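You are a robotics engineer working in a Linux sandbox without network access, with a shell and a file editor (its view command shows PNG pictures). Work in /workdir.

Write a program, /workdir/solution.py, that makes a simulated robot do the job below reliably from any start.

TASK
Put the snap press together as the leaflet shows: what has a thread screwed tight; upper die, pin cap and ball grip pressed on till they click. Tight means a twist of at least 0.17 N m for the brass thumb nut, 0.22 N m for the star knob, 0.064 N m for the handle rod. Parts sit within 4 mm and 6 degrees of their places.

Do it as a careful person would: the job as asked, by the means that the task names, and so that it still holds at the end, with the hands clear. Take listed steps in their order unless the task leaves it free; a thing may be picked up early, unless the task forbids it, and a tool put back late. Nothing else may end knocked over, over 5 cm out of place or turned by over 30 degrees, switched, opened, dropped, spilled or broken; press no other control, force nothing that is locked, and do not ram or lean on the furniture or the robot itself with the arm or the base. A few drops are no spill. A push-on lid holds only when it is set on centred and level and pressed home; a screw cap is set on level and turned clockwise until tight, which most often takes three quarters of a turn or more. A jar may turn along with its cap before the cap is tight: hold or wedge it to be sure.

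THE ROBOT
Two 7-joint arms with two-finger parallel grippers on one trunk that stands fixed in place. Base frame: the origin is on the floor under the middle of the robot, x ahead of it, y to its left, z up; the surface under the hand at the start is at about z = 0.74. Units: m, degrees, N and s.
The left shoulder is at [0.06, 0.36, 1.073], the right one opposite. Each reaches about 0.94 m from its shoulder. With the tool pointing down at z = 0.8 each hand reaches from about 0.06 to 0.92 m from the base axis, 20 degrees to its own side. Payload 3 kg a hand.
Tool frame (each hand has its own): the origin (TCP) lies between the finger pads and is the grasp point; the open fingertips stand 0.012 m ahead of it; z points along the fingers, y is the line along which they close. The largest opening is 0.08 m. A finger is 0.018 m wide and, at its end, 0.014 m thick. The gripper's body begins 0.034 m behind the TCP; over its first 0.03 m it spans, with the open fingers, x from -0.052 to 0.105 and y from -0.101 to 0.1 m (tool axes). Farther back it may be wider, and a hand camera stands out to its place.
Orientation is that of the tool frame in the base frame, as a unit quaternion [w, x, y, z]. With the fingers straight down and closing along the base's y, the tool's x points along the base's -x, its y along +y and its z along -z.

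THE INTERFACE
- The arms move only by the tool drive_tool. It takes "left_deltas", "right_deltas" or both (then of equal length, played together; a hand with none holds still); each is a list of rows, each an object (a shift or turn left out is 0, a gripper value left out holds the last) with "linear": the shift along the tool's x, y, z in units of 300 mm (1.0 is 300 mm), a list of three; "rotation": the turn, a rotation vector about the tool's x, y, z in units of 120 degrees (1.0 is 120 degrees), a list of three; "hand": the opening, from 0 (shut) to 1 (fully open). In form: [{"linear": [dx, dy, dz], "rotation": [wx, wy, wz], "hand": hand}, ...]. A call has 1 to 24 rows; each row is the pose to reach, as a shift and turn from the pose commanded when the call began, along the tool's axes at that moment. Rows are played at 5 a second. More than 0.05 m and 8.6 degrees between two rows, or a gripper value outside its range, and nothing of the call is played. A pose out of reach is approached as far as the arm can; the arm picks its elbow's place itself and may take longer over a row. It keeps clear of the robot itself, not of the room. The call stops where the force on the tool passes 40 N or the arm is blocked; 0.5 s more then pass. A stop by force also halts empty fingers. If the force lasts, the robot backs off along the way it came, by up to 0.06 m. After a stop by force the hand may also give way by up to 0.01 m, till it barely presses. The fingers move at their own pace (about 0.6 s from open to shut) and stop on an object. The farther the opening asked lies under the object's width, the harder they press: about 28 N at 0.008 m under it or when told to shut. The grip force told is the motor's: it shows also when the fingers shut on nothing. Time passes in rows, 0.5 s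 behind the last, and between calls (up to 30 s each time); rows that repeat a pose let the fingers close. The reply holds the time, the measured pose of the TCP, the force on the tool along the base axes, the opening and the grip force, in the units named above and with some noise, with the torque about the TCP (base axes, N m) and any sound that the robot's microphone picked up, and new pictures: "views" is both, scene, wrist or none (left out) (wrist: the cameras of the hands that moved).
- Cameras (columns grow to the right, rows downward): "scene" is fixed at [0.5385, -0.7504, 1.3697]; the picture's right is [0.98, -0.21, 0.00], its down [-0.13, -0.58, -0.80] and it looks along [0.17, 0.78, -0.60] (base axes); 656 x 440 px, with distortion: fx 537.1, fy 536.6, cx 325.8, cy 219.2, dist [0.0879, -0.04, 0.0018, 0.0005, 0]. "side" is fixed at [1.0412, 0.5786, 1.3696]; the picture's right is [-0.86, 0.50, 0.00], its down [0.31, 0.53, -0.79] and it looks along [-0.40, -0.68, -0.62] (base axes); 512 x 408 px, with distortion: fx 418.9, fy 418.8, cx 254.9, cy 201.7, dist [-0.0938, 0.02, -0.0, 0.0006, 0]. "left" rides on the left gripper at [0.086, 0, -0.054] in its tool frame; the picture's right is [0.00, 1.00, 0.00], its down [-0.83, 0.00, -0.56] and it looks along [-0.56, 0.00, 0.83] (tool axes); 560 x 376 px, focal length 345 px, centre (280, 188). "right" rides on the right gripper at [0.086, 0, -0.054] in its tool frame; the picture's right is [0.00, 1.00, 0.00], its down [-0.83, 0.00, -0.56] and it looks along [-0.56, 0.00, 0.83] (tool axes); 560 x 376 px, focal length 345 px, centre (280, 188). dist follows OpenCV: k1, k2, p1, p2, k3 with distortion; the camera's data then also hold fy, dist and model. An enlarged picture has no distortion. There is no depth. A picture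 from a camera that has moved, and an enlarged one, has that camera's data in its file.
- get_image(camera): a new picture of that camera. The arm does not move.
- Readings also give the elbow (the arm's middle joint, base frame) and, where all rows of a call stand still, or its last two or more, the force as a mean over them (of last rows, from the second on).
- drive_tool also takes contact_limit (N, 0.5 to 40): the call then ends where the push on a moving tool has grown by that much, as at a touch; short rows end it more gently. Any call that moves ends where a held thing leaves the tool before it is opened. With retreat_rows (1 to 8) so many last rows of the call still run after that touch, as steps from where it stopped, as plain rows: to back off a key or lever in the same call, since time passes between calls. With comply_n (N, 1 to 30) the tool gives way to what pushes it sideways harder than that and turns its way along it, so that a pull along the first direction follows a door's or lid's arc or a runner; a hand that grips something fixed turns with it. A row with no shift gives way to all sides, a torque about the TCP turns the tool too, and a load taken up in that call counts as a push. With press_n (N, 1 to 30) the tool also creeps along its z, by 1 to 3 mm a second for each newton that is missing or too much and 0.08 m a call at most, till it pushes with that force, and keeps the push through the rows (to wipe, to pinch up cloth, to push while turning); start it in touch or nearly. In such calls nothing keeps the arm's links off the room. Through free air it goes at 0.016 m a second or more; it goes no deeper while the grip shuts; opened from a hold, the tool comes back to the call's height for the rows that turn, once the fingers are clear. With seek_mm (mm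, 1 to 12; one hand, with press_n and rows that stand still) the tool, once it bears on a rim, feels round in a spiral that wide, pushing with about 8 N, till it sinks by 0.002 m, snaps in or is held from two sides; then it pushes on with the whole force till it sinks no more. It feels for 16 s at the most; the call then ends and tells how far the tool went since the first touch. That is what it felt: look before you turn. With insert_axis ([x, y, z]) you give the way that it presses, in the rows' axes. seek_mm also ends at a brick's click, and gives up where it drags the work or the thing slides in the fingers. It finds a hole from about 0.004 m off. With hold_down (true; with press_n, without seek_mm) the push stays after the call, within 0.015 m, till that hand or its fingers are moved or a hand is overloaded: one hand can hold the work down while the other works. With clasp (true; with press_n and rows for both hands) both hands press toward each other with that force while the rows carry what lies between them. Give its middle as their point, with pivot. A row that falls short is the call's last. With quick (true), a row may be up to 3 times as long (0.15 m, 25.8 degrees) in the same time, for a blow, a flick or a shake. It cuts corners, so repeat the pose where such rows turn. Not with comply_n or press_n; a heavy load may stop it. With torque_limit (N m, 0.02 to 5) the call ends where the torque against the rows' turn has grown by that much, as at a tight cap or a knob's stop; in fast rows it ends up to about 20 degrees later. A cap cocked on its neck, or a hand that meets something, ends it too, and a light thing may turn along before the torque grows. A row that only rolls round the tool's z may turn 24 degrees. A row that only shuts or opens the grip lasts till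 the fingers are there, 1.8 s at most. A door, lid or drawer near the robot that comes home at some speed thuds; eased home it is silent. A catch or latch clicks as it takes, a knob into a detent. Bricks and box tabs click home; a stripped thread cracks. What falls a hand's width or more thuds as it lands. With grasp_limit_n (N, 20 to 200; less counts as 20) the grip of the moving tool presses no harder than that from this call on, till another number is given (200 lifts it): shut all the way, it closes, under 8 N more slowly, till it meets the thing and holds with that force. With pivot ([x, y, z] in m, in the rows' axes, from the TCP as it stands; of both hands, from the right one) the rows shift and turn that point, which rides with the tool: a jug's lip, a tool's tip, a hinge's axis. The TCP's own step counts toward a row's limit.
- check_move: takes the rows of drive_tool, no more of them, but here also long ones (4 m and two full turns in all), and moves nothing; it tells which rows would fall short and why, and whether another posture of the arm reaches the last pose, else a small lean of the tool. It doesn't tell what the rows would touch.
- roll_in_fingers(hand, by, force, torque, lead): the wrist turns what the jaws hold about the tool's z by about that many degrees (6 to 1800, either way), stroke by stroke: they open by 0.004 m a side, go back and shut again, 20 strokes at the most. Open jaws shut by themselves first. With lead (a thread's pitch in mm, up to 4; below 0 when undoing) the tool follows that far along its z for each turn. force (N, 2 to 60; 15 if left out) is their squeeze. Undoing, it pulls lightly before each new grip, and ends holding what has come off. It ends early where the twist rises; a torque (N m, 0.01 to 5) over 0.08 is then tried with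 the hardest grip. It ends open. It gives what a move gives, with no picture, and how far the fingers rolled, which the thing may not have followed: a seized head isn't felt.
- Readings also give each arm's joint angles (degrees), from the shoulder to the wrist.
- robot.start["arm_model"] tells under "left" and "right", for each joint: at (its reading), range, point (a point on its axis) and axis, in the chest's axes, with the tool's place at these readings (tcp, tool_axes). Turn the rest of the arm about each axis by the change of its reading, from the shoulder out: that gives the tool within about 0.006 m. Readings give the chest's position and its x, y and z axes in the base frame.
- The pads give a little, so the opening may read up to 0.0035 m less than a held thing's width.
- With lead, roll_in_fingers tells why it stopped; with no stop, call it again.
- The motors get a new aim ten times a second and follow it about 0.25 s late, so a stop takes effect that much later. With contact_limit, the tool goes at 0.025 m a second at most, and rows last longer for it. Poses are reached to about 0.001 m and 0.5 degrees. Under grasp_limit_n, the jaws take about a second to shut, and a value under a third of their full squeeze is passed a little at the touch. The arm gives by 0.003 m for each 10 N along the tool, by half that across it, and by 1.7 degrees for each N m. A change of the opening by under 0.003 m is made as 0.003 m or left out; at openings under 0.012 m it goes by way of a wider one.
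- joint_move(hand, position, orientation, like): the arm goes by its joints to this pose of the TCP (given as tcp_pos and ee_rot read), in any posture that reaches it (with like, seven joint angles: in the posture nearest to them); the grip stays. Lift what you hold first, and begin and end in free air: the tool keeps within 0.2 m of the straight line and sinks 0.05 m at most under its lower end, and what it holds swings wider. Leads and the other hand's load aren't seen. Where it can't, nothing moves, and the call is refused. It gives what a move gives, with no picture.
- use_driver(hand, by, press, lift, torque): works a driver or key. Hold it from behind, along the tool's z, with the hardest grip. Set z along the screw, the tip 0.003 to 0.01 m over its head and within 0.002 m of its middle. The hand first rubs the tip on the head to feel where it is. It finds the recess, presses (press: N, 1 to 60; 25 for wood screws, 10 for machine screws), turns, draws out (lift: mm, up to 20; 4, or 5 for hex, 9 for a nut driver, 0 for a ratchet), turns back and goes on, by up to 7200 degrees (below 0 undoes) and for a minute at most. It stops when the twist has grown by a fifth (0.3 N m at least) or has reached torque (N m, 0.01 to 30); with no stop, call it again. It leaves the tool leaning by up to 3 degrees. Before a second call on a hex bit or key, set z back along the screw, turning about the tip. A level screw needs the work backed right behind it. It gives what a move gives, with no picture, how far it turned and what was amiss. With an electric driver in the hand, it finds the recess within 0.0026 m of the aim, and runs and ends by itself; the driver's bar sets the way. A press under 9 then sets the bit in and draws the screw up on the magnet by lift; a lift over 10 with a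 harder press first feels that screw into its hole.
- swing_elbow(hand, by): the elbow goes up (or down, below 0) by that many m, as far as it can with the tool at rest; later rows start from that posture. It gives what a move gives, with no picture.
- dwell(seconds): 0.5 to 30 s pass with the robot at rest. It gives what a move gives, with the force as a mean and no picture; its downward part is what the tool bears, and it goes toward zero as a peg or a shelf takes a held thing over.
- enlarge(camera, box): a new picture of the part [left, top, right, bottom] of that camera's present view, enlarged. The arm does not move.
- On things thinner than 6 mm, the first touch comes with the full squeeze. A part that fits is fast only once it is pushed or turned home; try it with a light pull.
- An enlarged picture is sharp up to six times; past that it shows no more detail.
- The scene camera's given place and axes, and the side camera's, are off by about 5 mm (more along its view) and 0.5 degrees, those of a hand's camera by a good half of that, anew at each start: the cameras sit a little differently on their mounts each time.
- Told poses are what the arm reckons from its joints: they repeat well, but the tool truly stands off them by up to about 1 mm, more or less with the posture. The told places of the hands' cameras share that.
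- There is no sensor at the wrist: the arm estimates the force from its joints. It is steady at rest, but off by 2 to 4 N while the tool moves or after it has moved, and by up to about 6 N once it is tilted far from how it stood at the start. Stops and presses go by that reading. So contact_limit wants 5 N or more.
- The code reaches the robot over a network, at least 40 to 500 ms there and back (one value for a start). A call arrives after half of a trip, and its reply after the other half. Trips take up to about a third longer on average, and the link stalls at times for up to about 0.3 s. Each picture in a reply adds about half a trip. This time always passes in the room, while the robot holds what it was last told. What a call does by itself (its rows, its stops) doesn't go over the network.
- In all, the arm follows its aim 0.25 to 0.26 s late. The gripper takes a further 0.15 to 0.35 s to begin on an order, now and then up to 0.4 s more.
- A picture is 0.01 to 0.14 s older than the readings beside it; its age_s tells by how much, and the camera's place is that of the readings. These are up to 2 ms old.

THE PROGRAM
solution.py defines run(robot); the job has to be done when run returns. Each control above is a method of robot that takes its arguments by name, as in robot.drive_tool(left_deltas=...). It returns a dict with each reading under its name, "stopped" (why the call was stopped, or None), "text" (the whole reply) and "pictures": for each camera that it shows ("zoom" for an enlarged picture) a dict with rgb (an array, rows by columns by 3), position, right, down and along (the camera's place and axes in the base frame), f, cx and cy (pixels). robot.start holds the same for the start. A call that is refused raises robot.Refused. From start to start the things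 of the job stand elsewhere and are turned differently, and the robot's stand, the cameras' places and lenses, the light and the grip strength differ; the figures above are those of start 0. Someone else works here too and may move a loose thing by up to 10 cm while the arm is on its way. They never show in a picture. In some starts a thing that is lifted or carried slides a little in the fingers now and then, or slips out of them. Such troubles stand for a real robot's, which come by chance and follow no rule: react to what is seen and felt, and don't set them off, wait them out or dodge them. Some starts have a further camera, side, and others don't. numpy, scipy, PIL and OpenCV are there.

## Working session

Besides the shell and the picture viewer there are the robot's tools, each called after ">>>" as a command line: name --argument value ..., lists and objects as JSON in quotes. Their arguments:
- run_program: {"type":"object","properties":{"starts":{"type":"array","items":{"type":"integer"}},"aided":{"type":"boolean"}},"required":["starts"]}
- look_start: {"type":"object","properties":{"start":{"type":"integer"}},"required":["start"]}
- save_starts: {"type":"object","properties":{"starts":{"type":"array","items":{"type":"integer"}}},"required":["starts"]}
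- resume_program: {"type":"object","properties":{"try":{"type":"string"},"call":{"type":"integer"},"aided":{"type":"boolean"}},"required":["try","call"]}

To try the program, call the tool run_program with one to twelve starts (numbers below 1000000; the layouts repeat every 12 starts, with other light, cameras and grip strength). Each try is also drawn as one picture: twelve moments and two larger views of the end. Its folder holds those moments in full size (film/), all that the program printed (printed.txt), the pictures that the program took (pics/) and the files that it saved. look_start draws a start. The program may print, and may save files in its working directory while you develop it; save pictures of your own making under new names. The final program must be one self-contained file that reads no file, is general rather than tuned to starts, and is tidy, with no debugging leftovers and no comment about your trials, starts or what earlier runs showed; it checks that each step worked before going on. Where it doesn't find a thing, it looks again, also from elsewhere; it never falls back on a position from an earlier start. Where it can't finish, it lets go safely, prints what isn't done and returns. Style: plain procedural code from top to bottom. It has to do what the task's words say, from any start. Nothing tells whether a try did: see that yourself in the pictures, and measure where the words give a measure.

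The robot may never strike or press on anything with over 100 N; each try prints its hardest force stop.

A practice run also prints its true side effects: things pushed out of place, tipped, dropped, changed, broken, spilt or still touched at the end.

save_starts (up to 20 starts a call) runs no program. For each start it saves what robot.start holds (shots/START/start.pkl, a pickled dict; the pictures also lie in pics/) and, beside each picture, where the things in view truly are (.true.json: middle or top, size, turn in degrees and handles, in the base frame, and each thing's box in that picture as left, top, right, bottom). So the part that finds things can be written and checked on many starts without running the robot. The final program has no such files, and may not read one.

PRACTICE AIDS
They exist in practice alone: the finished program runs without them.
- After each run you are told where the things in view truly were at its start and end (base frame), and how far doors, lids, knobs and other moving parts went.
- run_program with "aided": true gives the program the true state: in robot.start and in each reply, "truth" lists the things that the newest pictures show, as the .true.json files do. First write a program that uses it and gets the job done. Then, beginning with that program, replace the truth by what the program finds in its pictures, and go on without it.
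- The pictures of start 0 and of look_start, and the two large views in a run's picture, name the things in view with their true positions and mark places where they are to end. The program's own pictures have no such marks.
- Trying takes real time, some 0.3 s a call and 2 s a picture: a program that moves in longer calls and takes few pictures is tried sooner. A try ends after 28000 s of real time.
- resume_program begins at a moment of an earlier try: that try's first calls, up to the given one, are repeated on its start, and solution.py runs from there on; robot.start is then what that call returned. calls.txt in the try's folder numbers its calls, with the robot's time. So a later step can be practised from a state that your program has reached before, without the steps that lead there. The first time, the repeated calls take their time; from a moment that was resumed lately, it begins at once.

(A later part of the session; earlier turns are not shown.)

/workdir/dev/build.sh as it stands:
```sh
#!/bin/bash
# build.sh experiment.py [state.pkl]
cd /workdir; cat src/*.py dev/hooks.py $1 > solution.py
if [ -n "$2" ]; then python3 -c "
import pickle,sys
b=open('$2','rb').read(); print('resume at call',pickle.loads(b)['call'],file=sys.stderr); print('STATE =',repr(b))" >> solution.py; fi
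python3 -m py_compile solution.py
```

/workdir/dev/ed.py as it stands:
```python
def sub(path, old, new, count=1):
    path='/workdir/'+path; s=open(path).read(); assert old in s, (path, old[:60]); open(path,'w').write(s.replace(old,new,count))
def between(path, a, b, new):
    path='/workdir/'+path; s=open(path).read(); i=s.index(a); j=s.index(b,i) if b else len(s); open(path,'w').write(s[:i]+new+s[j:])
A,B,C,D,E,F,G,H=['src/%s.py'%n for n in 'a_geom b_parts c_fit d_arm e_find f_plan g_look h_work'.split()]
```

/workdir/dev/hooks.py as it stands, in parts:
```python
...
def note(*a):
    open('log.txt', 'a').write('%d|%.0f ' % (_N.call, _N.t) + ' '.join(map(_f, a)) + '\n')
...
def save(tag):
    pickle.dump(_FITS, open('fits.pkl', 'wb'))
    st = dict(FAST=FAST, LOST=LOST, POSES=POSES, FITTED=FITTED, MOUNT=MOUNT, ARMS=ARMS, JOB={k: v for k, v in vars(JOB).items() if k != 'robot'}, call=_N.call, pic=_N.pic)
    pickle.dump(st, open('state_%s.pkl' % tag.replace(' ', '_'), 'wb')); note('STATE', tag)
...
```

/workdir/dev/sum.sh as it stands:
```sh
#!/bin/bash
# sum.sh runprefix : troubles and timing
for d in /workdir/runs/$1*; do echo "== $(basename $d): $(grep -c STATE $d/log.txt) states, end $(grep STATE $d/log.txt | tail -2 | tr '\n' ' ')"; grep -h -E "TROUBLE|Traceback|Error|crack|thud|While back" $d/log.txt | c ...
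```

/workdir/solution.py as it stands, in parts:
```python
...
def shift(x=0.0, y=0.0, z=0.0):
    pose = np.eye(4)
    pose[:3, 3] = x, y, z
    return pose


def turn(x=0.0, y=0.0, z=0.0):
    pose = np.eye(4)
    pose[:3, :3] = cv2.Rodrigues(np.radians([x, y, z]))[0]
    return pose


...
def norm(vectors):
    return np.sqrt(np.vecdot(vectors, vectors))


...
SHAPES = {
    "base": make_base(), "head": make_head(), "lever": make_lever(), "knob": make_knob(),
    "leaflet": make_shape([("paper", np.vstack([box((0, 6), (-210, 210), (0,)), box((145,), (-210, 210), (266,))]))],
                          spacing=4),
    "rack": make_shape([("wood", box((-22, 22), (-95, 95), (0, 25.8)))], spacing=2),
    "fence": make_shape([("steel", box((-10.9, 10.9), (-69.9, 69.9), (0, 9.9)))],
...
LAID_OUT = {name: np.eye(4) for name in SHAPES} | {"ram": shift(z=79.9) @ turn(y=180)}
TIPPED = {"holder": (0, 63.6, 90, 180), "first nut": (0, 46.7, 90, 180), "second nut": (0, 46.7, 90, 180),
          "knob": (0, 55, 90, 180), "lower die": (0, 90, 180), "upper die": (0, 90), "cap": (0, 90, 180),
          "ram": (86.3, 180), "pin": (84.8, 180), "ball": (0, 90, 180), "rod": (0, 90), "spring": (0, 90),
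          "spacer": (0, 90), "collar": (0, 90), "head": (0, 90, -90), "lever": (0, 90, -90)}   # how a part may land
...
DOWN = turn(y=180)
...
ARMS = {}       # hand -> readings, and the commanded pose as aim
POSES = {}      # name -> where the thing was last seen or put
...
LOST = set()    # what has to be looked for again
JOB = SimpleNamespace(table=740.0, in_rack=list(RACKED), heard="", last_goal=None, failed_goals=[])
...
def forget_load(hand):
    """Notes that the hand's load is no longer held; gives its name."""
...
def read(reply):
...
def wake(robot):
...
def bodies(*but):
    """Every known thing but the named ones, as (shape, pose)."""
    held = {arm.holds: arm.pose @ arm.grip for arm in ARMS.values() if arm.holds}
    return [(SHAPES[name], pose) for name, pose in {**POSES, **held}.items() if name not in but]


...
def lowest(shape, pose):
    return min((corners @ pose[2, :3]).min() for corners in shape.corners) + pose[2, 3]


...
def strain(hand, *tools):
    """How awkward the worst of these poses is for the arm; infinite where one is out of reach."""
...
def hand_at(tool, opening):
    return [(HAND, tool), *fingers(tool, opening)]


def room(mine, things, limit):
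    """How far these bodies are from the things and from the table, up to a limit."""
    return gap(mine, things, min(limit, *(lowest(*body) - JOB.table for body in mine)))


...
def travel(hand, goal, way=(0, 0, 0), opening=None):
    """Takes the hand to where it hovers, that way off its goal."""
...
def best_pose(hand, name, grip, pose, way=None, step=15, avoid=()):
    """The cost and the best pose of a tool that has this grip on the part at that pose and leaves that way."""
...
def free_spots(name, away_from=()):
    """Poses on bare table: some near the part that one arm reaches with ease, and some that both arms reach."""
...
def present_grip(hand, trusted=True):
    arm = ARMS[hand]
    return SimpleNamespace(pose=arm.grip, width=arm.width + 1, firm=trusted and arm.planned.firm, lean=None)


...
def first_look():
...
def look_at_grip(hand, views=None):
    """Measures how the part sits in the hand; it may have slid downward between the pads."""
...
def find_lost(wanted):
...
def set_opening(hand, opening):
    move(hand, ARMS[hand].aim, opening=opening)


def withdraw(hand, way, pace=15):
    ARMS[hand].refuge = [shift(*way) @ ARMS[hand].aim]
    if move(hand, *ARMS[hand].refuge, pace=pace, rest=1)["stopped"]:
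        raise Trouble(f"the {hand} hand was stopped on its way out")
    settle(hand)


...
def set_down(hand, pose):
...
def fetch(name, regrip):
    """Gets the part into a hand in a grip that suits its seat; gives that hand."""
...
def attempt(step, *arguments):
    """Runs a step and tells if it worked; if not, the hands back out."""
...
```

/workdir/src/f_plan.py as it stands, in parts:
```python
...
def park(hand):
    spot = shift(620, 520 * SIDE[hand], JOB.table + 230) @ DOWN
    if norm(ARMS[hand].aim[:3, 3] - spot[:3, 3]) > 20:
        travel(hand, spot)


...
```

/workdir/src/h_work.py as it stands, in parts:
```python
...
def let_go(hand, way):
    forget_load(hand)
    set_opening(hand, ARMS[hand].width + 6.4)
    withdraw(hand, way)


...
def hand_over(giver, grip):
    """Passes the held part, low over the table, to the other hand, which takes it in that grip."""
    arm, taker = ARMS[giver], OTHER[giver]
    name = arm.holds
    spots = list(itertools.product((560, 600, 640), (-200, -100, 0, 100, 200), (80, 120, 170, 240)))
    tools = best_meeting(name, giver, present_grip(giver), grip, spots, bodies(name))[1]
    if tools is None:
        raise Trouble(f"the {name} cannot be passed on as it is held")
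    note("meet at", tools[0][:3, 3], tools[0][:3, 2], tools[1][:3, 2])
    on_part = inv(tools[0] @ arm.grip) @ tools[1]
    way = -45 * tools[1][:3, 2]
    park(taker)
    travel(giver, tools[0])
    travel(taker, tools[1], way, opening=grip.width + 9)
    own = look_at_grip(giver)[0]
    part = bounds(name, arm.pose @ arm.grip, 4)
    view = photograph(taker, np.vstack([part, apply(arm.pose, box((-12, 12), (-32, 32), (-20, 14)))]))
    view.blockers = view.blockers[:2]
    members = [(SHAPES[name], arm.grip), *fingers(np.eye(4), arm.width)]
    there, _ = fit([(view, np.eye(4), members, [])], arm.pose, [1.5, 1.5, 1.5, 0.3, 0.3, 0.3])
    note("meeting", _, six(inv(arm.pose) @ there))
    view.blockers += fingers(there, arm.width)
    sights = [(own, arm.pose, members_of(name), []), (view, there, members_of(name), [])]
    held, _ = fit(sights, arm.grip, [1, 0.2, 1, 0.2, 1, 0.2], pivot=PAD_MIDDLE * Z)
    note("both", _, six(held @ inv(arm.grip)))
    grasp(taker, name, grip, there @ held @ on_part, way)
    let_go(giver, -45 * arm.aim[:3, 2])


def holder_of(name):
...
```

```bash
cd /workdir && export OMP_NUM_THREADS=1; (timeout 520 python3 dev/rand.py tip 0 4 lever,head,fence,spacer > /tmp/t1.txt 2>&1 &  timeout 520 python3 dev/rand.py tip 4 8 lever,head,fence,spacer > /tmp/t2.txt 2>&1; wait); cat /tmp/t1.txt /tmp/t2.txt | sort -k2,2 -k4,4 -s | sed 's/  */ /g' | cut -c1-90 | paste - -
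```

```text
0 fence | 0 | l-14 | [ 708. -158. 740.] gap 40 t0	1 fence | 0 | l-7 | [ 660. -121. 740.] gap 11 t1
2 fence | 0 | r14 | [ 581. -118. 740.] gap 2 t0	3 fence | 0 | l-14 | [560. -93. 740.] gap 37 t0
4 fence | 0 | l-7 | [541. 10. 740.] gap 22 t0	5 fence | 0 | l-14 | [ 607. -174. 740.] gap 24 t0
6 fence | 0 | l-21 | [ 567. -326. 740.] gap 99 t0	7 fence | 0 | l7 | [586. -38. 740.] gap 24 t0
0 head | -90 | r-14*>T>l-7 | [599. 134. 758.] gap 28 t3	1 head | -90 | r-14*>T>l-14 | [754. 164. 758.] gap 3 t5
2 head | -90 | r-14*>T>r0 | [687. 145. 758.] gap 21 t1	3 head | -90 | l40*>T>l0 | [601. 255. 758.] gap 29 t1
4 head | -90 | l-14*>T>r-7 | [618. 138. 758.] gap 37 t2	5 head | -90 | r-14*>T>r0 | [733. 185. 758.] gap 24 t2
6 head | -90 | r-7*>T>r-14 | [626. 108. 758.] gap 2 t3	7 head | -90 | l21*>r58*>T>r0 | [681. 143. 758.] gap 6 t2
0 head | 0 | r-7 | [612. 109. 740.] gap 24 t0	1 head | 0 | l-14 | [750. 145. 740.] gap 18 t0
2 head | 0 | r0 | [682. 87. 740.] gap 3 t0	3 head | 0 | l0 | [648. 185. 740.] gap 29 t0
4 head | 0 | l14 | [769. 188. 740.] gap 3 t0	5 head | 0 | r0 | [622. 54. 740.] gap 11 t0
6 head | 0 | l21 | [682. 174. 740.] gap 13 t0	7 head | 0 | r0 | [630. 88. 760.] gap 0 t0
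0 head | 90 | r-14*>T>r-7 | [634. 181. 758.] gap 17 t2	1 head | 90 | r-21*>T>l14 | [748. 201. 758.] gap 24 t3
2 head | 90 | l-14*>T>r0 | [706. 123. 758.] gap 23 t1	3 head | 90 | r-14*>T>l0 | [618. 236. 758.] gap 49 t2
4 head | 90 | l-14*>T>r-7 | [662. 134. 758.] gap 13 t2	5 head | 90 | r-14*>T>r0 | [626. 209. 758.] gap 22 t2
6 head | 90 | l-14*>T>r-14 | [623. 80. 758.] gap 48 t2	7 head | 90 | l-14*>T>r0 | [613. 124. 758.] gap 8 t1
0 lever | -90 | l-21*>r0 | [650. 184. 748.] gap 80 t2	1 lever | -90 | NONE | [726. 131. 748.] gap 14 t0
2 lever | -90 | r-21*>l0 | [621. 170. 748.] gap 99 t2	3 lever | -90 | r-21*>l0 | [625. 207. 748.] gap 96 t1
4 lever | -90 | l7*>r-40 | [694. 96. 748.] gap 23 t3	5 lever | -90 | l-21*>r0 | [575. 109. 748.] gap 59 t2
6 lever | -90 | l-21*>r0 | [749. 217. 748.] gap 99 t1	7 lever | -90 | l7*>r-40 | [640. 163. 748.] gap 44 t3
0 lever | 0 | l0 | [732. 197. 740.] gap 58 t0	1 lever | 0 | l-7 | [587. 148. 740.] gap 99 t0
2 lever | 0 | l0 | [644. 204. 740.] gap 99 t0	3 lever | 0 | r0 | [583. 132. 740.] gap 45 t0
4 lever | 0 | l0 | [704. 126. 740.] gap 22 t0	5 lever | 0 | l0 | [698. 168. 740.] gap 57 t0
6 lever | 0 | l-7 | [670. 242. 740.] gap 99 t0	7 lever | 0 | l0 | [766. 209. 740.] gap 66 t0
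0 lever | 90 | l-21*>r0 | [611. 204. 748.] gap 99 t3	1 lever | 90 | l7*>r-40 | [713. 144. 748.] gap 25 t3
2 lever | 90 | NONE | [591. 22. 748.] gap 4 t0	3 lever | 90 | l-21*>r0 | [624. 262. 748.] gap 99 t2
4 lever | 90 | l-21*>r0 | [684. 132. 748.] gap 42 t2	5 lever | 90 | l7*>r-40 | [792. 123. 748.] gap 33 t2
6 lever | 90 | l-21*>r0 | [790. 145. 748.] gap 32 t1	7 lever | 90 | l-21*>r0 | [555. 79. 748.] gap 29 t1
0 spacer | 0 | l-14 | [795. 153. 740.] gap 8 t1	1 spacer | 0 | l-30 | [824. 185. 740.] gap 22 t4
2 spacer | 0 | r-50 | [798. 15. 760.] gap 0 t4	3 spacer | 0 | l-30*>T>l-14 | [855. 99. 740.] gap 9 t10
4 spacer | 0 | l-30 | [818. 75. 760.] gap 0 t2	5 spacer | 0 | l-21*>T>r-7 | [837. 61. 740.] gap 6 t9
6 spacer | 0 | l-30 | [831. 76. 760.] gap 0 t2	7 spacer | 0 | NONE | [818. 68. 740.] gap 4 t1
0 spacer | 90 | l-21*>r-14 | [810. 79. 774.] gap 0 t9	1 spacer | 90 | NONE | [831. 128. 754.] gap 4 t0
2 spacer | 90 | NONE | [827. -30. 754.] gap 9 t0	3 spacer | 90 | NONE | [841. 133. 754.] gap 2 t1
4 spacer | 90 | l0*>r-21 | [821. 198. 754.] gap 29 t23	5 spacer | 90 | l58*>T>r-7 | [797. 12. 774.] gap 0 t9
6 spacer | 90 | l-21*>r-30 | [791. 77. 774.] gap 0 t30	7 spacer | 90 | l-30*>T>l0 | [818. 142. 754.] gap 16 t5
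```

```bash
cd /workdir && cat > dev/tipped.py <<'EOF'
def work(robot):
    wake(robot); first_look()
    for name in SHAPES: attempt(find_lost,[name])
    spots={(747,-28):['lever','lever','spring'],(758,6):['lever','holder','knob'],(806,129):['lever','head','lever'],(748,6):['spacer','lever','lower die']}
    names=spots[min(spots,key=lambda s:norm(s-POSES['base'][:2,3]))]
    rng=np.random.default_rng(int(POSES['base'][0,3]*10))
    def tip(name):
        find_lost([name]); hand=fetch(name,False); arm=ARMS[hand]
        spot=free_spots(name,[POSES['base'][:2,3]])[0]
        for k in range(30):
            R=turn(z=rng.uniform(-90,90))@(turn(x=rng.choice([-1,1])*32) if name in('lever','head') else turn(y=55))@DOWN
            goal=shift(max(spot[0,3],610),spot[1,3],740+rng.uniform(35,60)+50*(name=='head'))@R
            if strain(hand,goal)<60 and room(hand_at(goal,70),bodies(name),10)>=10 and min(lowest(s,p) for s,p in hand_at(goal,70))>748: break
        travel(hand,goal); forget_load(hand); set_opening(hand,75); withdraw(hand,60*Z); LOST.add(name); note('TROUBLE-TIPPED',name)
    def get(name,regrip):
        find_lost([name]); hand=fetch(name,regrip); look_at_grip(hand); note('TROUBLE-GOT',name)
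        poses=[spot@turn(z=yaw)@LAID_OUT.get(name,np.eye(4)) for spot in free_spots(name) for yaw in range(0,360,45)]
        set_down(hand,min(poses,key=lambda pose:best_pose(hand,name,present_grip(hand),pose,step=5)[0]))
    for name in names:
        JOB.failed_goals=[]
        any(attempt(tip,name) for k in range(3))
        any(attempt(get,name,k==2) for k in range(4))
        save(name)
EOF
dev/build.sh dev/tipped.py && python3 -c "import ast;ast.parse(open('solution.py').read())" && tail -20 dev/hooks.py | cut -c1-200
```

```text
STATE = None
real_run = run
_install = install
def install(name, regrip):
    _install(name, regrip); save(name)
_print = print
def print(*a):
    note('PRINT', *a)
    if 'Trouble' not in a[0]: _print(*a)
def run(robot):
    robot = Spy(robot)
    try:
        if STATE: restore(robot, pickle.loads(STATE))
        work(robot)
    except Exception:
        note(traceback.format_exc()); print(traceback.format_exc()[-80:])
    save('end')
_TN={'press base':'base','die holder':'holder','cupped lower die':'lower die','cloth fence':'fence','square spacer':'spacer','press head':'head','clamp collar':'collar','return spring':'spring','press
def TRUTH(r,name):
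    return [(np.array(t['centre'])*1000,t['yaw'],t['tilt']) for t in r.get('truth',[]) if name.endswith(_TN.get(t['name'],'?'))]
```

>>> run_program --starts '[0,7,9,11]' --aided true

```text
start 0: the program ran to its end; ended at 499 s after 328 calls; force stops 0; side effects: none; picture: runs/044_start0/film.png
truly, at the start (base frame, m): press base middle [0.747, -0.028, 0.818], turned -84.0 degrees; die holder middle [0.715, -0.159, 0.75], turned -109.0 degrees; cupped lower die middle [0.831, -0.232, 0.767], turned -100.0 degrees; cloth fence middle [0.576, -0.148, 0.745], turned -93.0 degrees; square spacer middle [0.904, 0.124, 0.757], turned -77.0 degrees; press head middle [0.612, 0.147, 0.787], turned -77.0 degrees; clamp collar middle [0.887, 0.184, 0.744], turned -87.0 degrees; return spring middle [0.801, 0.182, 0.752], turned -82.0 degrees; press ram middle [0.69, 0.293, 0.78], turned -87.0 degrees; lever block middle [0.6, 0.264, 0.758], turned -86.0 degrees; pivot pin middle [0.815, -0.321, 0.772], turned -100.0 degrees; brass thumb nut middle [0.591, -0.042, 0.747], turned -92.0 degrees; brass thumb nut middle [0.63, -0.157, 0.747], turned -89.0 degrees; star knob middle [0.706, 0.237, 0.75], turned -72.0 degrees; brass upper die middle [0.823, -0.276, 0.769], turned -100.0 degrees; pin cap middle [0.708, -0.291, 0.747], turned -110.0 degrees
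truly, at the end (base frame, m):

start 7: the program ran to its end; ended at 458 s after 322 calls; force stops 0; side effects: none; picture: runs/044_start7/film.png
truly, at the start (base frame, m): press base middle [0.758, 0.006, 0.818], turned -92.0 degrees; die holder middle [0.732, -0.144, 0.75], turned -97.0 degrees; cupped lower die middle [0.793, -0.179, 0.767], turned -79.0 degrees; cloth fence middle [0.592, -0.175, 0.745], turned -107.0 degrees; square spacer middle [0.895, 0.133, 0.757], turned -107.0 degrees; press head middle [0.685, 0.157, 0.787], turned -103.0 degrees; clamp collar middle [0.844, 0.213, 0.744], turned -98.0 degrees; return spring middle [0.821, 0.153, 0.752], turned -107.0 degrees; press ram middle [0.692, 0.305, 0.78], turned -106.0 degrees; lever block middle [0.606, 0.25, 0.758], turned -112.0 degrees; pivot pin middle [0.81, -0.267, 0.772], turned -79.0 degrees; brass thumb nut middle [0.653, -0.132, 0.747], turned -94.0 degrees; brass thumb nut middle [0.678, -0.218, 0.747], turned -67.0 degrees; star knob middle [0.939, 0.268, 0.75], turned -52.0 degrees; brass upper die middle [0.801, -0.223, 0.769], turned -79.0 degrees; pin cap middle [0.613, -0.276, 0.747], turned -111.0 degrees
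truly, at the end (base frame, m): press base middle [0.758, 0.006, 0.818], turned -92.0 degrees; die holder middle [0.571, 0.061, 0.75], turned 11.0 degrees; cupped lower die middle [0.793, -0.179, 0.767], turned -79.0 degrees; cloth fence middle [0.592, -0.175, 0.745], turned -107.0 degrees; square spacer middle [0.895, 0.133, 0.757], turned -107.0 degrees; press head middle [0.685, 0.157, 0.787], turned -103.0 degrees; clamp collar middle [0.844, 0.213, 0.744], turned -98.0 degrees; return spring middle [0.821, 0.153, 0.752], turned -107.0 degrees; press ram middle [0.57, -0.04, 0.78], turned -146.0 degrees; lever block middle [0.649, -0.4, 0.758], turned 135.0 degrees; pivot pin middle [0.81, -0.267, 0.772], turned -79.0 degrees; brass thumb nut middle [0.653, -0.132, 0.747], turned -94.0 degrees; brass thumb nut middle [0.678, -0.218, 0.747], turned -67.0 degrees; star knob middle [0.71, -0.16, 0.75], turned 150.0 degrees; brass upper die middle [0.801, -0.223, 0.769], turned -79.0 degrees; pin cap middle [0.613, -0.276, 0.747], turned -111.0 degrees

start 9: the program ran to its end; ended at 359 s after 248 calls; force stops 0; side effects: none; picture: runs/044_start9/film.png
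truly, at the start (base frame, m): press base middle [0.806, 0.129, 0.818], turned -89.0 degrees; die holder middle [0.791, -0.085, 0.75], turned -70.0 degrees; cupped lower die middle [0.86, -0.102, 0.767], turned -92.0 degrees; cloth fence middle [0.593, -0.167, 0.745], turned -105.0 degrees; square spacer middle [0.854, 0.245, 0.757], turned -87.0 degrees; press head middle [0.625, 0.177, 0.787], turned -80.0 degrees; clamp collar middle [0.932, 0.232, 0.744], turned -111.0 degrees; return spring middle [0.842, 0.302, 0.752], turned -120.0 degrees; press ram middle [0.661, 0.323, 0.78], turned -122.0 degrees; lever block middle [0.634, 0.249, 0.758], turned -63.0 degrees; pivot pin middle [0.857, -0.192, 0.772], turned -92.0 degrees; brass thumb nut middle [0.68, -0.033, 0.747], turned -72.0 degrees; brass thumb nut middle [0.711, -0.175, 0.747], turned -85.0 degrees; star knob middle [0.694, 0.443, 0.75], turned -73.0 degrees; brass upper die middle [0.859, -0.147, 0.769], turned -92.0 degrees; pin cap middle [0.766, -0.197, 0.747], turned -110.0 degrees
truly, at the end (base frame, m): press base middle [0.806, 0.129, 0.818], turned -89.0 degrees; die holder middle [0.791, -0.085, 0.75], turned -70.0 degrees; cupped lower die middle [0.86, -0.102, 0.767], turned -92.0 degrees; cloth fence middle [0.593, -0.167, 0.745], turned -105.0 degrees; square spacer middle [0.854, 0.245, 0.757], turned -87.0 degrees; press head middle [0.59, 0.201, 0.787], turned 45.0 degrees; clamp collar middle [0.932, 0.232, 0.744], turned -111.0 degrees; return spring middle [0.842, 0.302, 0.752], turned -120.0 degrees; press ram middle [0.661, 0.323, 0.78], turned -122.0 degrees; lever block middle [0.571, 0.041, 0.758], turned 0.0 degrees; pivot pin middle [0.857, -0.192, 0.772], turned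 -92.0 degrees; brass thumb nut middle [0.68, -0.033, 0.747], turned -72.0 degrees; brass thumb nut middle [0.711, -0.175, 0.747], turned -85.0 degrees; star knob middle [0.694, 0.443, 0.75], turned -73.0 degrees; brass upper die middle [0.859, -0.147, 0.769], turned -92.0 degrees; pin cap middle [0.766, -0.197, 0.747], turned -110.0 degrees

start 11: the program ran to its end; ended at 564 s after 318 calls; force stops 0; side effects: none; picture: runs/044_start11/film.png
truly, at the start (base frame, m): press base middle [0.748, 0.006, 0.818], turned -74.0 degrees; die holder middle [0.74, -0.143, 0.75], turned -105.0 degrees; cupped lower die middle [0.819, -0.169, 0.767], turned -84.0 degrees; cloth fence middle [0.561, -0.184, 0.745], turned -89.0 degrees; square spacer middle [0.925, 0.145, 0.757], turned -110.0 degrees; press head middle [0.666, 0.174, 0.787], turned -91.0 degrees; clamp collar middle [0.878, 0.268, 0.744], turned -68.0 degrees; return spring middle [0.837, 0.192, 0.752], turned -89.0 degrees; press ram middle [0.695, 0.328, 0.78], turned -105.0 degrees; lever block middle [0.638, 0.27, 0.758], turned -75.0 degrees; pivot pin middle [0.828, -0.258, 0.772], turned -84.0 degrees; brass thumb nut middle [0.604, -0.054, 0.747], turned -103.0 degrees; brass thumb nut middle [0.646, -0.137, 0.747], turned -107.0 degrees; star knob middle [0.776, 0.182, 0.75], turned -98.0 degrees; brass upper die middle [0.823, -0.214, 0.769], turned -84.0 degrees; pin cap middle [0.766, -0.326, 0.747], turned -100.0 degrees
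truly, at the end (base frame, m): press base middle [0.748, 0.006, 0.818], turned -74.0 degrees; die holder middle [0.74, -0.143, 0.75], turned -105.0 degrees; cupped lower die middle [0.792, -0.44, 0.75], turned 161.0 degrees; cloth fence middle [0.561, -0.184, 0.745], turned -89.0 degrees; square spacer middle [0.632, -0.26, 0.757], turned -135.0 degrees; press head middle [0.666, 0.174, 0.787], turned -91.0 degrees; clamp collar middle [0.878, 0.268, 0.744], turned -68.0 degrees; return spring middle [0.837, 0.192, 0.752], turned -89.0 degrees; press ram middle [0.695, 0.328, 0.78], turned -105.0 degrees; lever block middle [0.574, -0.379, 0.758], turned -45.0 degrees; pivot pin middle [0.828, -0.258, 0.772], turned -84.0 degrees; brass thumb nut middle [0.604, -0.054, 0.747], turned -103.0 degrees; brass thumb nut middle [0.646, -0.137, 0.747], turned -107.0 degrees; star knob middle [0.776, 0.182, 0.75], turned -98.0 degrees; brass upper die middle [0.823, -0.214, 0.769], turned -84.0 degrees; pin cap middle [0.766, -0.326, 0.747], turned -100.0 degrees
```

```bash
cd /workdir; for s in 0 7 9 11; do echo == $s; grep "TROUBLE\|PLAN\|examine\|Error" runs/044_start$s/log.txt | sed 's/  */ /g' | cut -c1-150; done
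```

```text
== 0
6|4 PLAN lever 81.18 ([599.54 265.04] (left 21 67.80 False) [570. 280.] (left 0 16 True))
39|75 TROUBLE-TIPPED lever
65|104 examine lever ((0.32 14 [0.98 0.19 0. ]) (0.75 327 [0.86 0.17 0.48])) [651.42 299.37 751.55]
65|104 PLAN lever 91.88 ([654.21 299.81] (left 30 67.80 False) [650. 380.] (left 0 16 True))
65|104 PLAN ram 60.91 ([690.25 294.3 ] (left -7 16 False) [810. 120.])
80|152 PLAN lever 91.88 ([654.21 299.81] (left 30 67.80 False) [650. 380.] (left 0 16 True))
85|161 TROUBLE the lever is not where it was 
105|187 examine lever ((0.87 360 [ 0.99 0.16 -0. ]) (0.87 361 [ 0.99 0.16 -0. ])) [645.39 299.05 748.24]
105|187 PLAN lever 192.35 ([645.39 299.05] (left -21 67.80 False) (right 0 16 True))
144|242 TROUBLE-GOT lever
153|257 PLAN lever 4.96 ([ 650.72 -399.85] (right 0 16 True))
183|291 TROUBLE-TIPPED lever
201|310 examine lever ((0.77 395 [ 0.45 -0.89 -0. ]) (0.78 400 [ 0.46 -0.89 -0. ])) [ 641.66 -408.01 747.37]
201|310 PLAN lever 184.43 ([ 641.66 -408.01] (right -21 67.80 False) (left 0 16 True))
247|372 TROUBLE-GOT lever
256|392 PLAN spring 9.52 ([803.32 182.42] (left -7 22.80 True))
276|418 TROUBLE-TIPPED spring
290|434 examine spring ((0.42 58 [ 0.2 0.98 -0. ]) (0.49 87 [0.17 0.98 0.06])) [788.56 309.27 751.25]
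290|434 PLAN spring 170.64 ([793.33 332.79] (left 58 22.80 False) [570. 40.] (right -7 22.80 True))
323|490 TROUBLE-GOT spring
== 7
6|5 PLAN lever 4.41 ([604.03 250.35] (left 0 16 True))
28|53 TROUBLE-TIPPED lever
51|75 examine lever ((0.83 357 [0.52 0.86 0. ]) (0.83 360 [0.52 0.86 0.01])) [641.73 313.34 748.36]
51|75 PLAN lever 190.49 ([641.73 313.34] (left -21 67.80 False) (right 7 16 True))
51|75 PLAN ram 55.55 ([689.89 305.67] (left 0 16 False) [570. -40.])
65|106 PLAN lever 190.49 ([641.73 313.34] (left -21 67.80 False) (right 7 16 True))
101|154 TROUBLE-GOT lever
101|154 TROUBLE the right hand has no clear way 
103|157 PLAN lever 4.67 ((right None 17.00 True))
104|157 TROUBLE-GOT lever
113|172 PLAN holder 9.61 ([ 732.01 -144.25] (right 0 30 True))
138|204 TROUBLE-TIPPED holder
154|224 examine holder ((0.55 164 [-0. -0. -1.]) (0.63 220 [-0.01 -0.03 -1. ])) [ 789.69 -460.02 760.71]
154|224 PLAN holder 163.95 ([ 789.69 -460.02] (right 0 19 False) (left 0 30 True))
190|273 TROUBLE-GOT holder
202|292 PLAN knob 201.00 ([938.07 268.49] (left 58 32.50 False) [790. 420.] (left -21 32.50 True))
262|372 TROUBLE-TIPPED knob
279|392 examine knob ((0.71 298 [ 0. 0. -1.]) (0.74 326 [-0.01 0.01 -1. ])) [791.82 438.27 761.3 ]
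279|392 PLAN knob 210.33 ([791.82 438.27] (left 0 18 False) (right -30 32.50 True))
312|440 TROUBLE-GOT knob
312|440 TROUBLE the right hand has no clear way 
314|443 PLAN knob 32.70 ((right None 34.00 True))
315|443 TROUBLE-GOT knob
== 9
6|4 PLAN lever 28.39 ([634.31 247.55] (left 14 16 True))
23|57 TROUBLE-TIPPED lever
35|72 examine lever ((0.81 416 [ 0.33 0.94 -0. ]) (0.83 428 [ 0.33 0.94 -0.01])) [621.81 37.81 748.48]
35|72 PLAN lever 176.69 ([621.81 37.81] (right -21 67.80 False) (left 0 16 True))
75|128 TROUBLE-GOT lever
84|142 PLAN head 9.14 ([625.74 176.4 ] (left -7 35.90 True))
108|173 TROUBLE-TIPPED head
135|205 examine head ((0.74 1050 [ 0. -0. 1.]) (0.75 1084 [ 0. -0. 1.])) [649.07 175.1 739.59]
135|205 PLAN head 9.98 ([649.07 175.1 ] (left 7 35.90 True))
150|226 TROUBLE-GOT head
155|236 PLAN lever 13.47 ([570.51 39.93] (right 0 16 True))
176|264 TROUBLE-TIPPED lever
193|284 examine lever ((0.73 335 [ 0.09 -1. -0. ]) (0.64 242 [-0.08 1. -0. ])) [634.27 39.37 748.68]
193|284 PLAN lever 225.72 ([634.27 39.37] (right 40 67.80 False) (left 0 16 True))
233|335 TROUBLE-GOT lever
== 11
6|5 PLAN spacer 221.41 ([926.06 144.51] (left 40 28 False) [570. 80.] (left -14 28 True))
49|112 TROUBLE-TIPPED spacer
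72|145 examine spacer ((0.93 459 [-0.2 -0.98 0. ]) (0.93 462 [-0.2 -0.98 0. ])) [611.51 383.54 754.31]
72|145 PLAN spacer 209.85 ([611.51 383.54] (left -14 28 False) (right -14 28 True))
105|212 TROUBLE-GOT spacer
112|226 PLAN lever 64.01 ([637.7 271.04] (left 0 67.80 False) [570. 320.] (left 0 16 True))
148|284 TROUBLE-TIPPED lever
163|307 examine lever ((0.89 455 [-0.09 -1. -0. ]) (0.88 455 [-0.09 -1. -0. ])) [601.04 287.57 748.13]
163|307 PLAN lever 185.07 ([601.04 287.57] (left -21 67.80 False) (right 0 16 True))
195|360 TROUBLE-GOT lever
204|380 PLAN lower die 21.32 ([ 818.02 -170.17] (right 0 17 True))
226|417 TROUBLE-TIPPED lower die
238|434 examine lower die ((0.61 114 [ 0.2 -0.98 -0. ]) (0.64 126 [ 0.2 -0.98 -0.01])) [ 687.33 -386.76 747.81]
238|434 PLAN lower die 36.64 ([ 687.33 -386.76] (right -30 17 True))
249|449 TROUBLE-GOT lower die
249|449 TROUBLE the lower die cannot be set down as it is held 
252|455 PLAN lower die 10.62 ((right None 16.60 True))
253|455 TROUBLE-GOT lower die
253|455 TROUBLE the lower die cannot be set down as it is held 
256|460 PLAN lower die 300.47 ((right None 16.60 False) (left 0 8 False) (right 0 17 True))
307|542 TROUBLE-GOT lower die
```

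```bash
cd /workdir && cat > /tmp/e3.py <<'EOF'
exec(open('dev/ed.py').read())
sub(H,'''    let_go(giver, -45 * arm.aim[:3, 2])
''','''    let_go(giver, -45 * arm.aim[:3, 2])
    park(giver)
''')
EOF
python3 /tmp/e3.py; dev/build.sh dev/full.py; cat dev/full.py; rm -rf src_v5; cp -r src src_v5; df -h /workdir | tail -1
```

```text
def work(robot):
    if not STATE: return real_run(robot)
    for a in ARMS.values(): a.refuge = []
    assemble(); attempt(inspect_press); assemble()
    for hand in HANDS: attempt(stand_clear, hand)
/dev/vda        252G  5.2G   77G   7% /
```

>>> run_program --starts '[156,157,163,167]'

```text
start 156: the program ran to its end; ended at 2143 s after 1040 calls; force stops 0; side effects: none; picture: runs/045_start156/film.png
truly, at the start (base frame, m): press base middle [0.747, -0.028, 0.818], turned -84.0 degrees; die holder middle [0.715, -0.159, 0.75], turned -109.0 degrees; cupped lower die middle [0.831, -0.232, 0.767], turned -100.0 degrees; cloth fence middle [0.576, -0.148, 0.745], turned -93.0 degrees; square spacer middle [0.904, 0.124, 0.757], turned -77.0 degrees; press head middle [0.612, 0.147, 0.787], turned -77.0 degrees; clamp collar middle [0.887, 0.184, 0.744], turned -87.0 degrees; return spring middle [0.801, 0.182, 0.752], turned -82.0 degrees; press ram middle [0.69, 0.293, 0.78], turned -87.0 degrees; lever block middle [0.6, 0.264, 0.758], turned -86.0 degrees; pivot pin middle [0.815, -0.321, 0.772], turned -100.0 degrees; brass thumb nut middle [0.591, -0.042, 0.747], turned -92.0 degrees; brass thumb nut middle [0.63, -0.157, 0.747], turned -89.0 degrees; star knob middle [0.706, 0.237, 0.75], turned -72.0 degrees; brass upper die middle [0.823, -0.276, 0.769], turned -100.0 degrees; pin cap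 middle [0.708, -0.291, 0.747], turned -110.0 degrees
truly, at the end (base frame, m): press base middle [0.747, -0.028, 0.818], turned -84.0 degrees; die holder middle [0.702, -0.032, 0.771], turned -106.0 degrees; cupped lower die middle [0.702, -0.031, 0.783], turned -89.0 degrees; cloth fence middle [0.734, -0.029, 0.765], turned -84.0 degrees; square spacer middle [0.796, -0.023, 0.822], turned -174.0 degrees; press head middle [0.749, -0.028, 0.887], turned -84.0 degrees; clamp collar middle [0.797, -0.022, 0.879], turned -61.0 degrees; return spring middle [0.702, -0.033, 0.887], turned -30.0 degrees; press ram middle [0.702, -0.033, 0.869], turned 51.0 degrees; lever block middle [0.72, -0.031, 0.928], turned -83.0 degrees; pivot pin middle [0.741, -0.029, 0.921], turned 7.0 degrees; brass thumb nut middle [0.739, -0.081, 0.777], turned -87.0 degrees; brass thumb nut middle [0.729, 0.023, 0.777], turned 3.0 degrees; star knob middle [0.796, -0.023, 0.893], turned 147.0 degrees; brass upper die middle [0.702, -0.033, 0.826], turned -130.0 degrees; pin cap middle [0.744, -0.054, 0.921], turned -173.0 degrees
The snap press is put together.

start 157: the program ran to its end; ended at 1559 s after 893 calls; force stops 0; side effects: none; picture: runs/045_start157/film.png
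truly, at the start (base frame, m): press base middle [0.726, -0.009, 0.818], turned -75.0 degrees; die holder middle [0.74, -0.143, 0.75], turned -101.0 degrees; cupped lower die middle [0.844, -0.205, 0.767], turned -91.0 degrees; cloth fence middle [0.598, -0.25, 0.745], turned -102.0 degrees; square spacer middle [0.858, 0.087, 0.757], turned -91.0 degrees; press head middle [0.64, 0.134, 0.787], turned -88.0 degrees; clamp collar middle [0.915, 0.252, 0.744], turned -119.0 degrees; return spring middle [0.793, 0.192, 0.752], turned -62.0 degrees; press ram middle [0.743, 0.285, 0.78], turned -94.0 degrees; lever block middle [0.628, 0.216, 0.758], turned -66.0 degrees; pivot pin middle [0.843, -0.295, 0.772], turned -91.0 degrees; brass thumb nut middle [0.591, -0.042, 0.747], turned -54.0 degrees; brass thumb nut middle [0.582, -0.12, 0.747], turned -84.0 degrees; star knob middle [0.82, 0.3, 0.75], turned -63.0 degrees; brass upper die middle [0.844, -0.25, 0.769], turned -91.0 degrees; pin cap middle [0.68, -0.152, 0.747], turned -69.0 degrees
truly, at the end (base frame, m): press base middle [0.725, -0.009, 0.818], turned -75.0 degrees; die holder middle [0.682, -0.02, 0.771], turned -91.0 degrees; cupped lower die middle [0.682, -0.02, 0.783], turned -50.0 degrees; cloth fence middle [0.713, -0.011, 0.765], turned -75.0 degrees; square spacer middle [0.774, 0.004, 0.822], turned -165.0 degrees; press head middle [0.728, -0.008, 0.887], turned -75.0 degrees; clamp collar middle [0.774, 0.004, 0.879], turned 120.0 degrees; return spring middle [0.683, -0.019, 0.887], turned -33.0 degrees; press ram middle [0.682, -0.02, 0.869], turned 80.0 degrees; lever block middle [0.699, -0.015, 0.928], turned -76.0 degrees; pivot pin middle [0.72, -0.009, 0.921], turned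 16.0 degrees; brass thumb nut middle [0.7, 0.038, 0.777], turned 41.0 degrees; brass thumb nut middle [0.726, -0.062, 0.777], turned -57.0 degrees; star knob middle [0.774, 0.004, 0.893], turned -130.0 degrees; brass upper die middle [0.682, -0.02, 0.826], turned -17.0 degrees; pin cap middle [0.726, -0.034, 0.921], turned -165.0 degrees
The snap press is put together.

start 163: the program ran to its end; ended at 1687 s after 996 calls; force stops 0; side effects: none; picture: runs/045_start163/film.png
truly, at the start (base frame, m): press base middle [0.758, 0.006, 0.818], turned -92.0 degrees; die holder middle [0.732, -0.144, 0.75], turned -97.0 degrees; cupped lower die middle [0.793, -0.179, 0.767], turned -79.0 degrees; cloth fence middle [0.592, -0.175, 0.745], turned -107.0 degrees; square spacer middle [0.895, 0.133, 0.757], turned -107.0 degrees; press head middle [0.685, 0.157, 0.787], turned -103.0 degrees; clamp collar middle [0.844, 0.213, 0.744], turned -98.0 degrees; return spring middle [0.821, 0.153, 0.752], turned -107.0 degrees; press ram middle [0.692, 0.305, 0.78], turned -106.0 degrees; lever block middle [0.606, 0.25, 0.758], turned -112.0 degrees; pivot pin middle [0.81, -0.267, 0.772], turned -79.0 degrees; brass thumb nut middle [0.653, -0.132, 0.747], turned -94.0 degrees; brass thumb nut middle [0.678, -0.218, 0.747], turned -67.0 degrees; star knob middle [0.939, 0.268, 0.75], turned -52.0 degrees; brass upper die middle [0.801, -0.223, 0.769], turned -79.0 degrees; pin cap middle [0.613, -0.276, 0.747], turned -111.0 degrees
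truly, at the end (base frame, m): press base middle [0.758, 0.007, 0.818], turned -92.0 degrees; die holder middle [0.713, 0.008, 0.771], turned -75.0 degrees; cupped lower die middle [0.713, 0.009, 0.783], turned -82.0 degrees; cloth fence middle [0.745, 0.007, 0.765], turned -92.0 degrees; square spacer middle [0.808, 0.005, 0.822], turned -93.0 degrees; press head middle [0.76, 0.007, 0.887], turned -93.0 degrees; clamp collar middle [0.808, 0.005, 0.879], turned -55.0 degrees; return spring middle [0.713, 0.009, 0.887], turned -59.0 degrees; press ram middle [0.713, 0.009, 0.869], turned 69.0 degrees; lever block middle [0.729, 0.008, 0.928], turned -93.0 degrees; pivot pin middle [0.751, 0.008, 0.921], turned 177.0 degrees; brass thumb nut middle [0.743, -0.045, 0.777], turned -76.0 degrees; brass thumb nut middle [0.747, 0.059, 0.777], turned -123.0 degrees; star knob middle [0.808, 0.005, 0.893], turned 21.0 degrees; brass upper die middle [0.713, 0.009, 0.826], turned -53.0 degrees; pin cap middle [0.75, -0.018, 0.921], turned 177.0 degrees
The snap press is put together.

start 167: the program ran to its end; ended at 1610 s after 867 calls; force stops 0; side effects: none; picture: runs/045_start167/film.png
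truly, at the start (base frame, m): press base middle [0.748, 0.006, 0.818], turned -74.0 degrees; die holder middle [0.74, -0.143, 0.75], turned -105.0 degrees; cupped lower die middle [0.819, -0.169, 0.767], turned -84.0 degrees; cloth fence middle [0.561, -0.184, 0.745], turned -89.0 degrees; square spacer middle [0.925, 0.145, 0.757], turned -110.0 degrees; press head middle [0.666, 0.174, 0.787], turned -91.0 degrees; clamp collar middle [0.878, 0.268, 0.744], turned -68.0 degrees; return spring middle [0.837, 0.192, 0.752], turned -89.0 degrees; press ram middle [0.695, 0.328, 0.78], turned -105.0 degrees; lever block middle [0.638, 0.27, 0.758], turned -75.0 degrees; pivot pin middle [0.828, -0.258, 0.772], turned -84.0 degrees; brass thumb nut middle [0.604, -0.054, 0.747], turned -103.0 degrees; brass thumb nut middle [0.646, -0.137, 0.747], turned -107.0 degrees; star knob middle [0.776, 0.182, 0.75], turned -98.0 degrees; brass upper die middle [0.823, -0.214, 0.769], turned -84.0 degrees; pin cap middle [0.766, -0.326, 0.747], turned -100.0 degrees
truly, at the end (base frame, m): press base middle [0.747, 0.005, 0.818], turned -75.0 degrees; die holder middle [0.704, -0.006, 0.771], turned -95.0 degrees; cupped lower die middle [0.704, -0.006, 0.783], turned -64.0 degrees; cloth fence middle [0.734, 0.002, 0.765], turned -75.0 degrees; square spacer middle [0.795, 0.019, 0.822], turned 15.0 degrees; press head middle [0.749, 0.006, 0.887], turned -75.0 degrees; clamp collar middle [0.796, 0.018, 0.879], turned -38.0 degrees; return spring middle [0.703, -0.006, 0.887], turned -59.0 degrees; press ram middle [0.704, -0.006, 0.869], turned 84.0 degrees; lever block middle [0.721, -0.001, 0.928], turned -75.0 degrees; pivot pin middle [0.741, 0.004, 0.921],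 turned 15.0 degrees; brass thumb nut middle [0.748, -0.048, 0.777], turned -93.0 degrees; brass thumb nut middle [0.721, 0.052, 0.777], turned -17.0 degrees; star knob middle [0.795, 0.018, 0.893], turned 51.0 degrees; brass upper die middle [0.704, -0.006, 0.826], turned -66.0 degrees; pin cap middle [0.748, -0.02, 0.921], turned -165.0 degrees
The snap press is put together.
```

```bash
cd /workdir; dev/sum.sh 045 30; grep -h "tight\|snap" runs/045_start*/log.txt | sed 's/  */ /g; s/> drive_tool//' | cut -c1-60 | paste - - - - ; python3 - <<'EOF'
import cv2,numpy as np
ims=[cv2.imread('/workdir/runs/045_start%d/film.png'%s)[600:1000,0:640] for s in (156,157,163,167)]
cv2.imwrite('/workdir/pics/m1.png',np.vstack([np.hstack(ims[:2]),np.hstack(ims[2:])]))
EOF
```

```text
== 045_start156: 18 states, end 1027|2122 STATE ball 1040|2143 STATE end 
12|48 TROUBLE the holder is not where it was 
228|561 TROUBLE the grip on the spacer failed 
261|624 TROUBLE the spacer slipped out of the fingers 
394|879 TROUBLE the collar does not show in its place 
907|1930 TROUBLE the ball slipped out of the fingers 
== 045_start157: 18 states, end 883|1548 STATE ball 893|1559 STATE end 
19|54 TROUBLE the holder slipped out of the fingers 
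562|1033 TROUBLE it found no way there; nothing moved Traceback (most recent call last):
757|1312 TROUBLE the rod slipped out of the fingers 
784|1351 TROUBLE the rod slipped out of the fingers 
== 045_start163: 18 states, end 986|1677 STATE ball 996|1687 STATE end 
169|330 TROUBLE the second nut is not where it was 
318|601 TROUBLE the collar does not show in its place 
352|652 TROUBLE the knob is not where it was 
711|1238 TROUBLE the lever does not go in 
814|1386 TROUBLE the pin does not show in its place 
== 045_start167: 18 states, end 857|1598 STATE ball 867|1610 STATE end 
66|124 TROUBLE the fence slipped out of the fingers 
335|665 TROUBLE the collar does not show in its place 
698|1302 TROUBLE the cap is not where it was 
145|344 tight first nut 120 2280	210|517 tight second nut 120 2400	491|1121 tight knob 70 2170	705|1508  {} heard: snap
830|1732  {} heard: snap	892|1902 tight rod 220 2640	1022|2116  {} heard: snap	1040|2143 PRINT The snap press is put together.
176|340 tight first nut 50 2200	231|472 tight second nut 120 2280	389|773 tight knob 60 2220	604|1084  {} heard: snap
726|1268  {} heard: snap	842|1495 tight rod 220 2640	878|1543  {} heard: snap	893|1559 PRINT The snap press is put together.
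163|323 tight first nut 40 2200	237|480 tight second nut 120 2280	462|881 tight knob 40 2200	663|1164  {} heard: snap
879|1470  {} heard: snap	942|1621 tight rod 220 2640	981|1672  {} heard: snap	996|1687 PRINT The snap press is put together.
158|311 tight first nut 100 2200	230|483 tight second nut 120 2640	411|842 tight knob 60 2220	615|1158  {} heard: snap
759|1388  {} heard: snap	816|1541 tight rod 220 2640	852|1594  {} heard: snap	867|1610 PRINT The snap press is put together.
```

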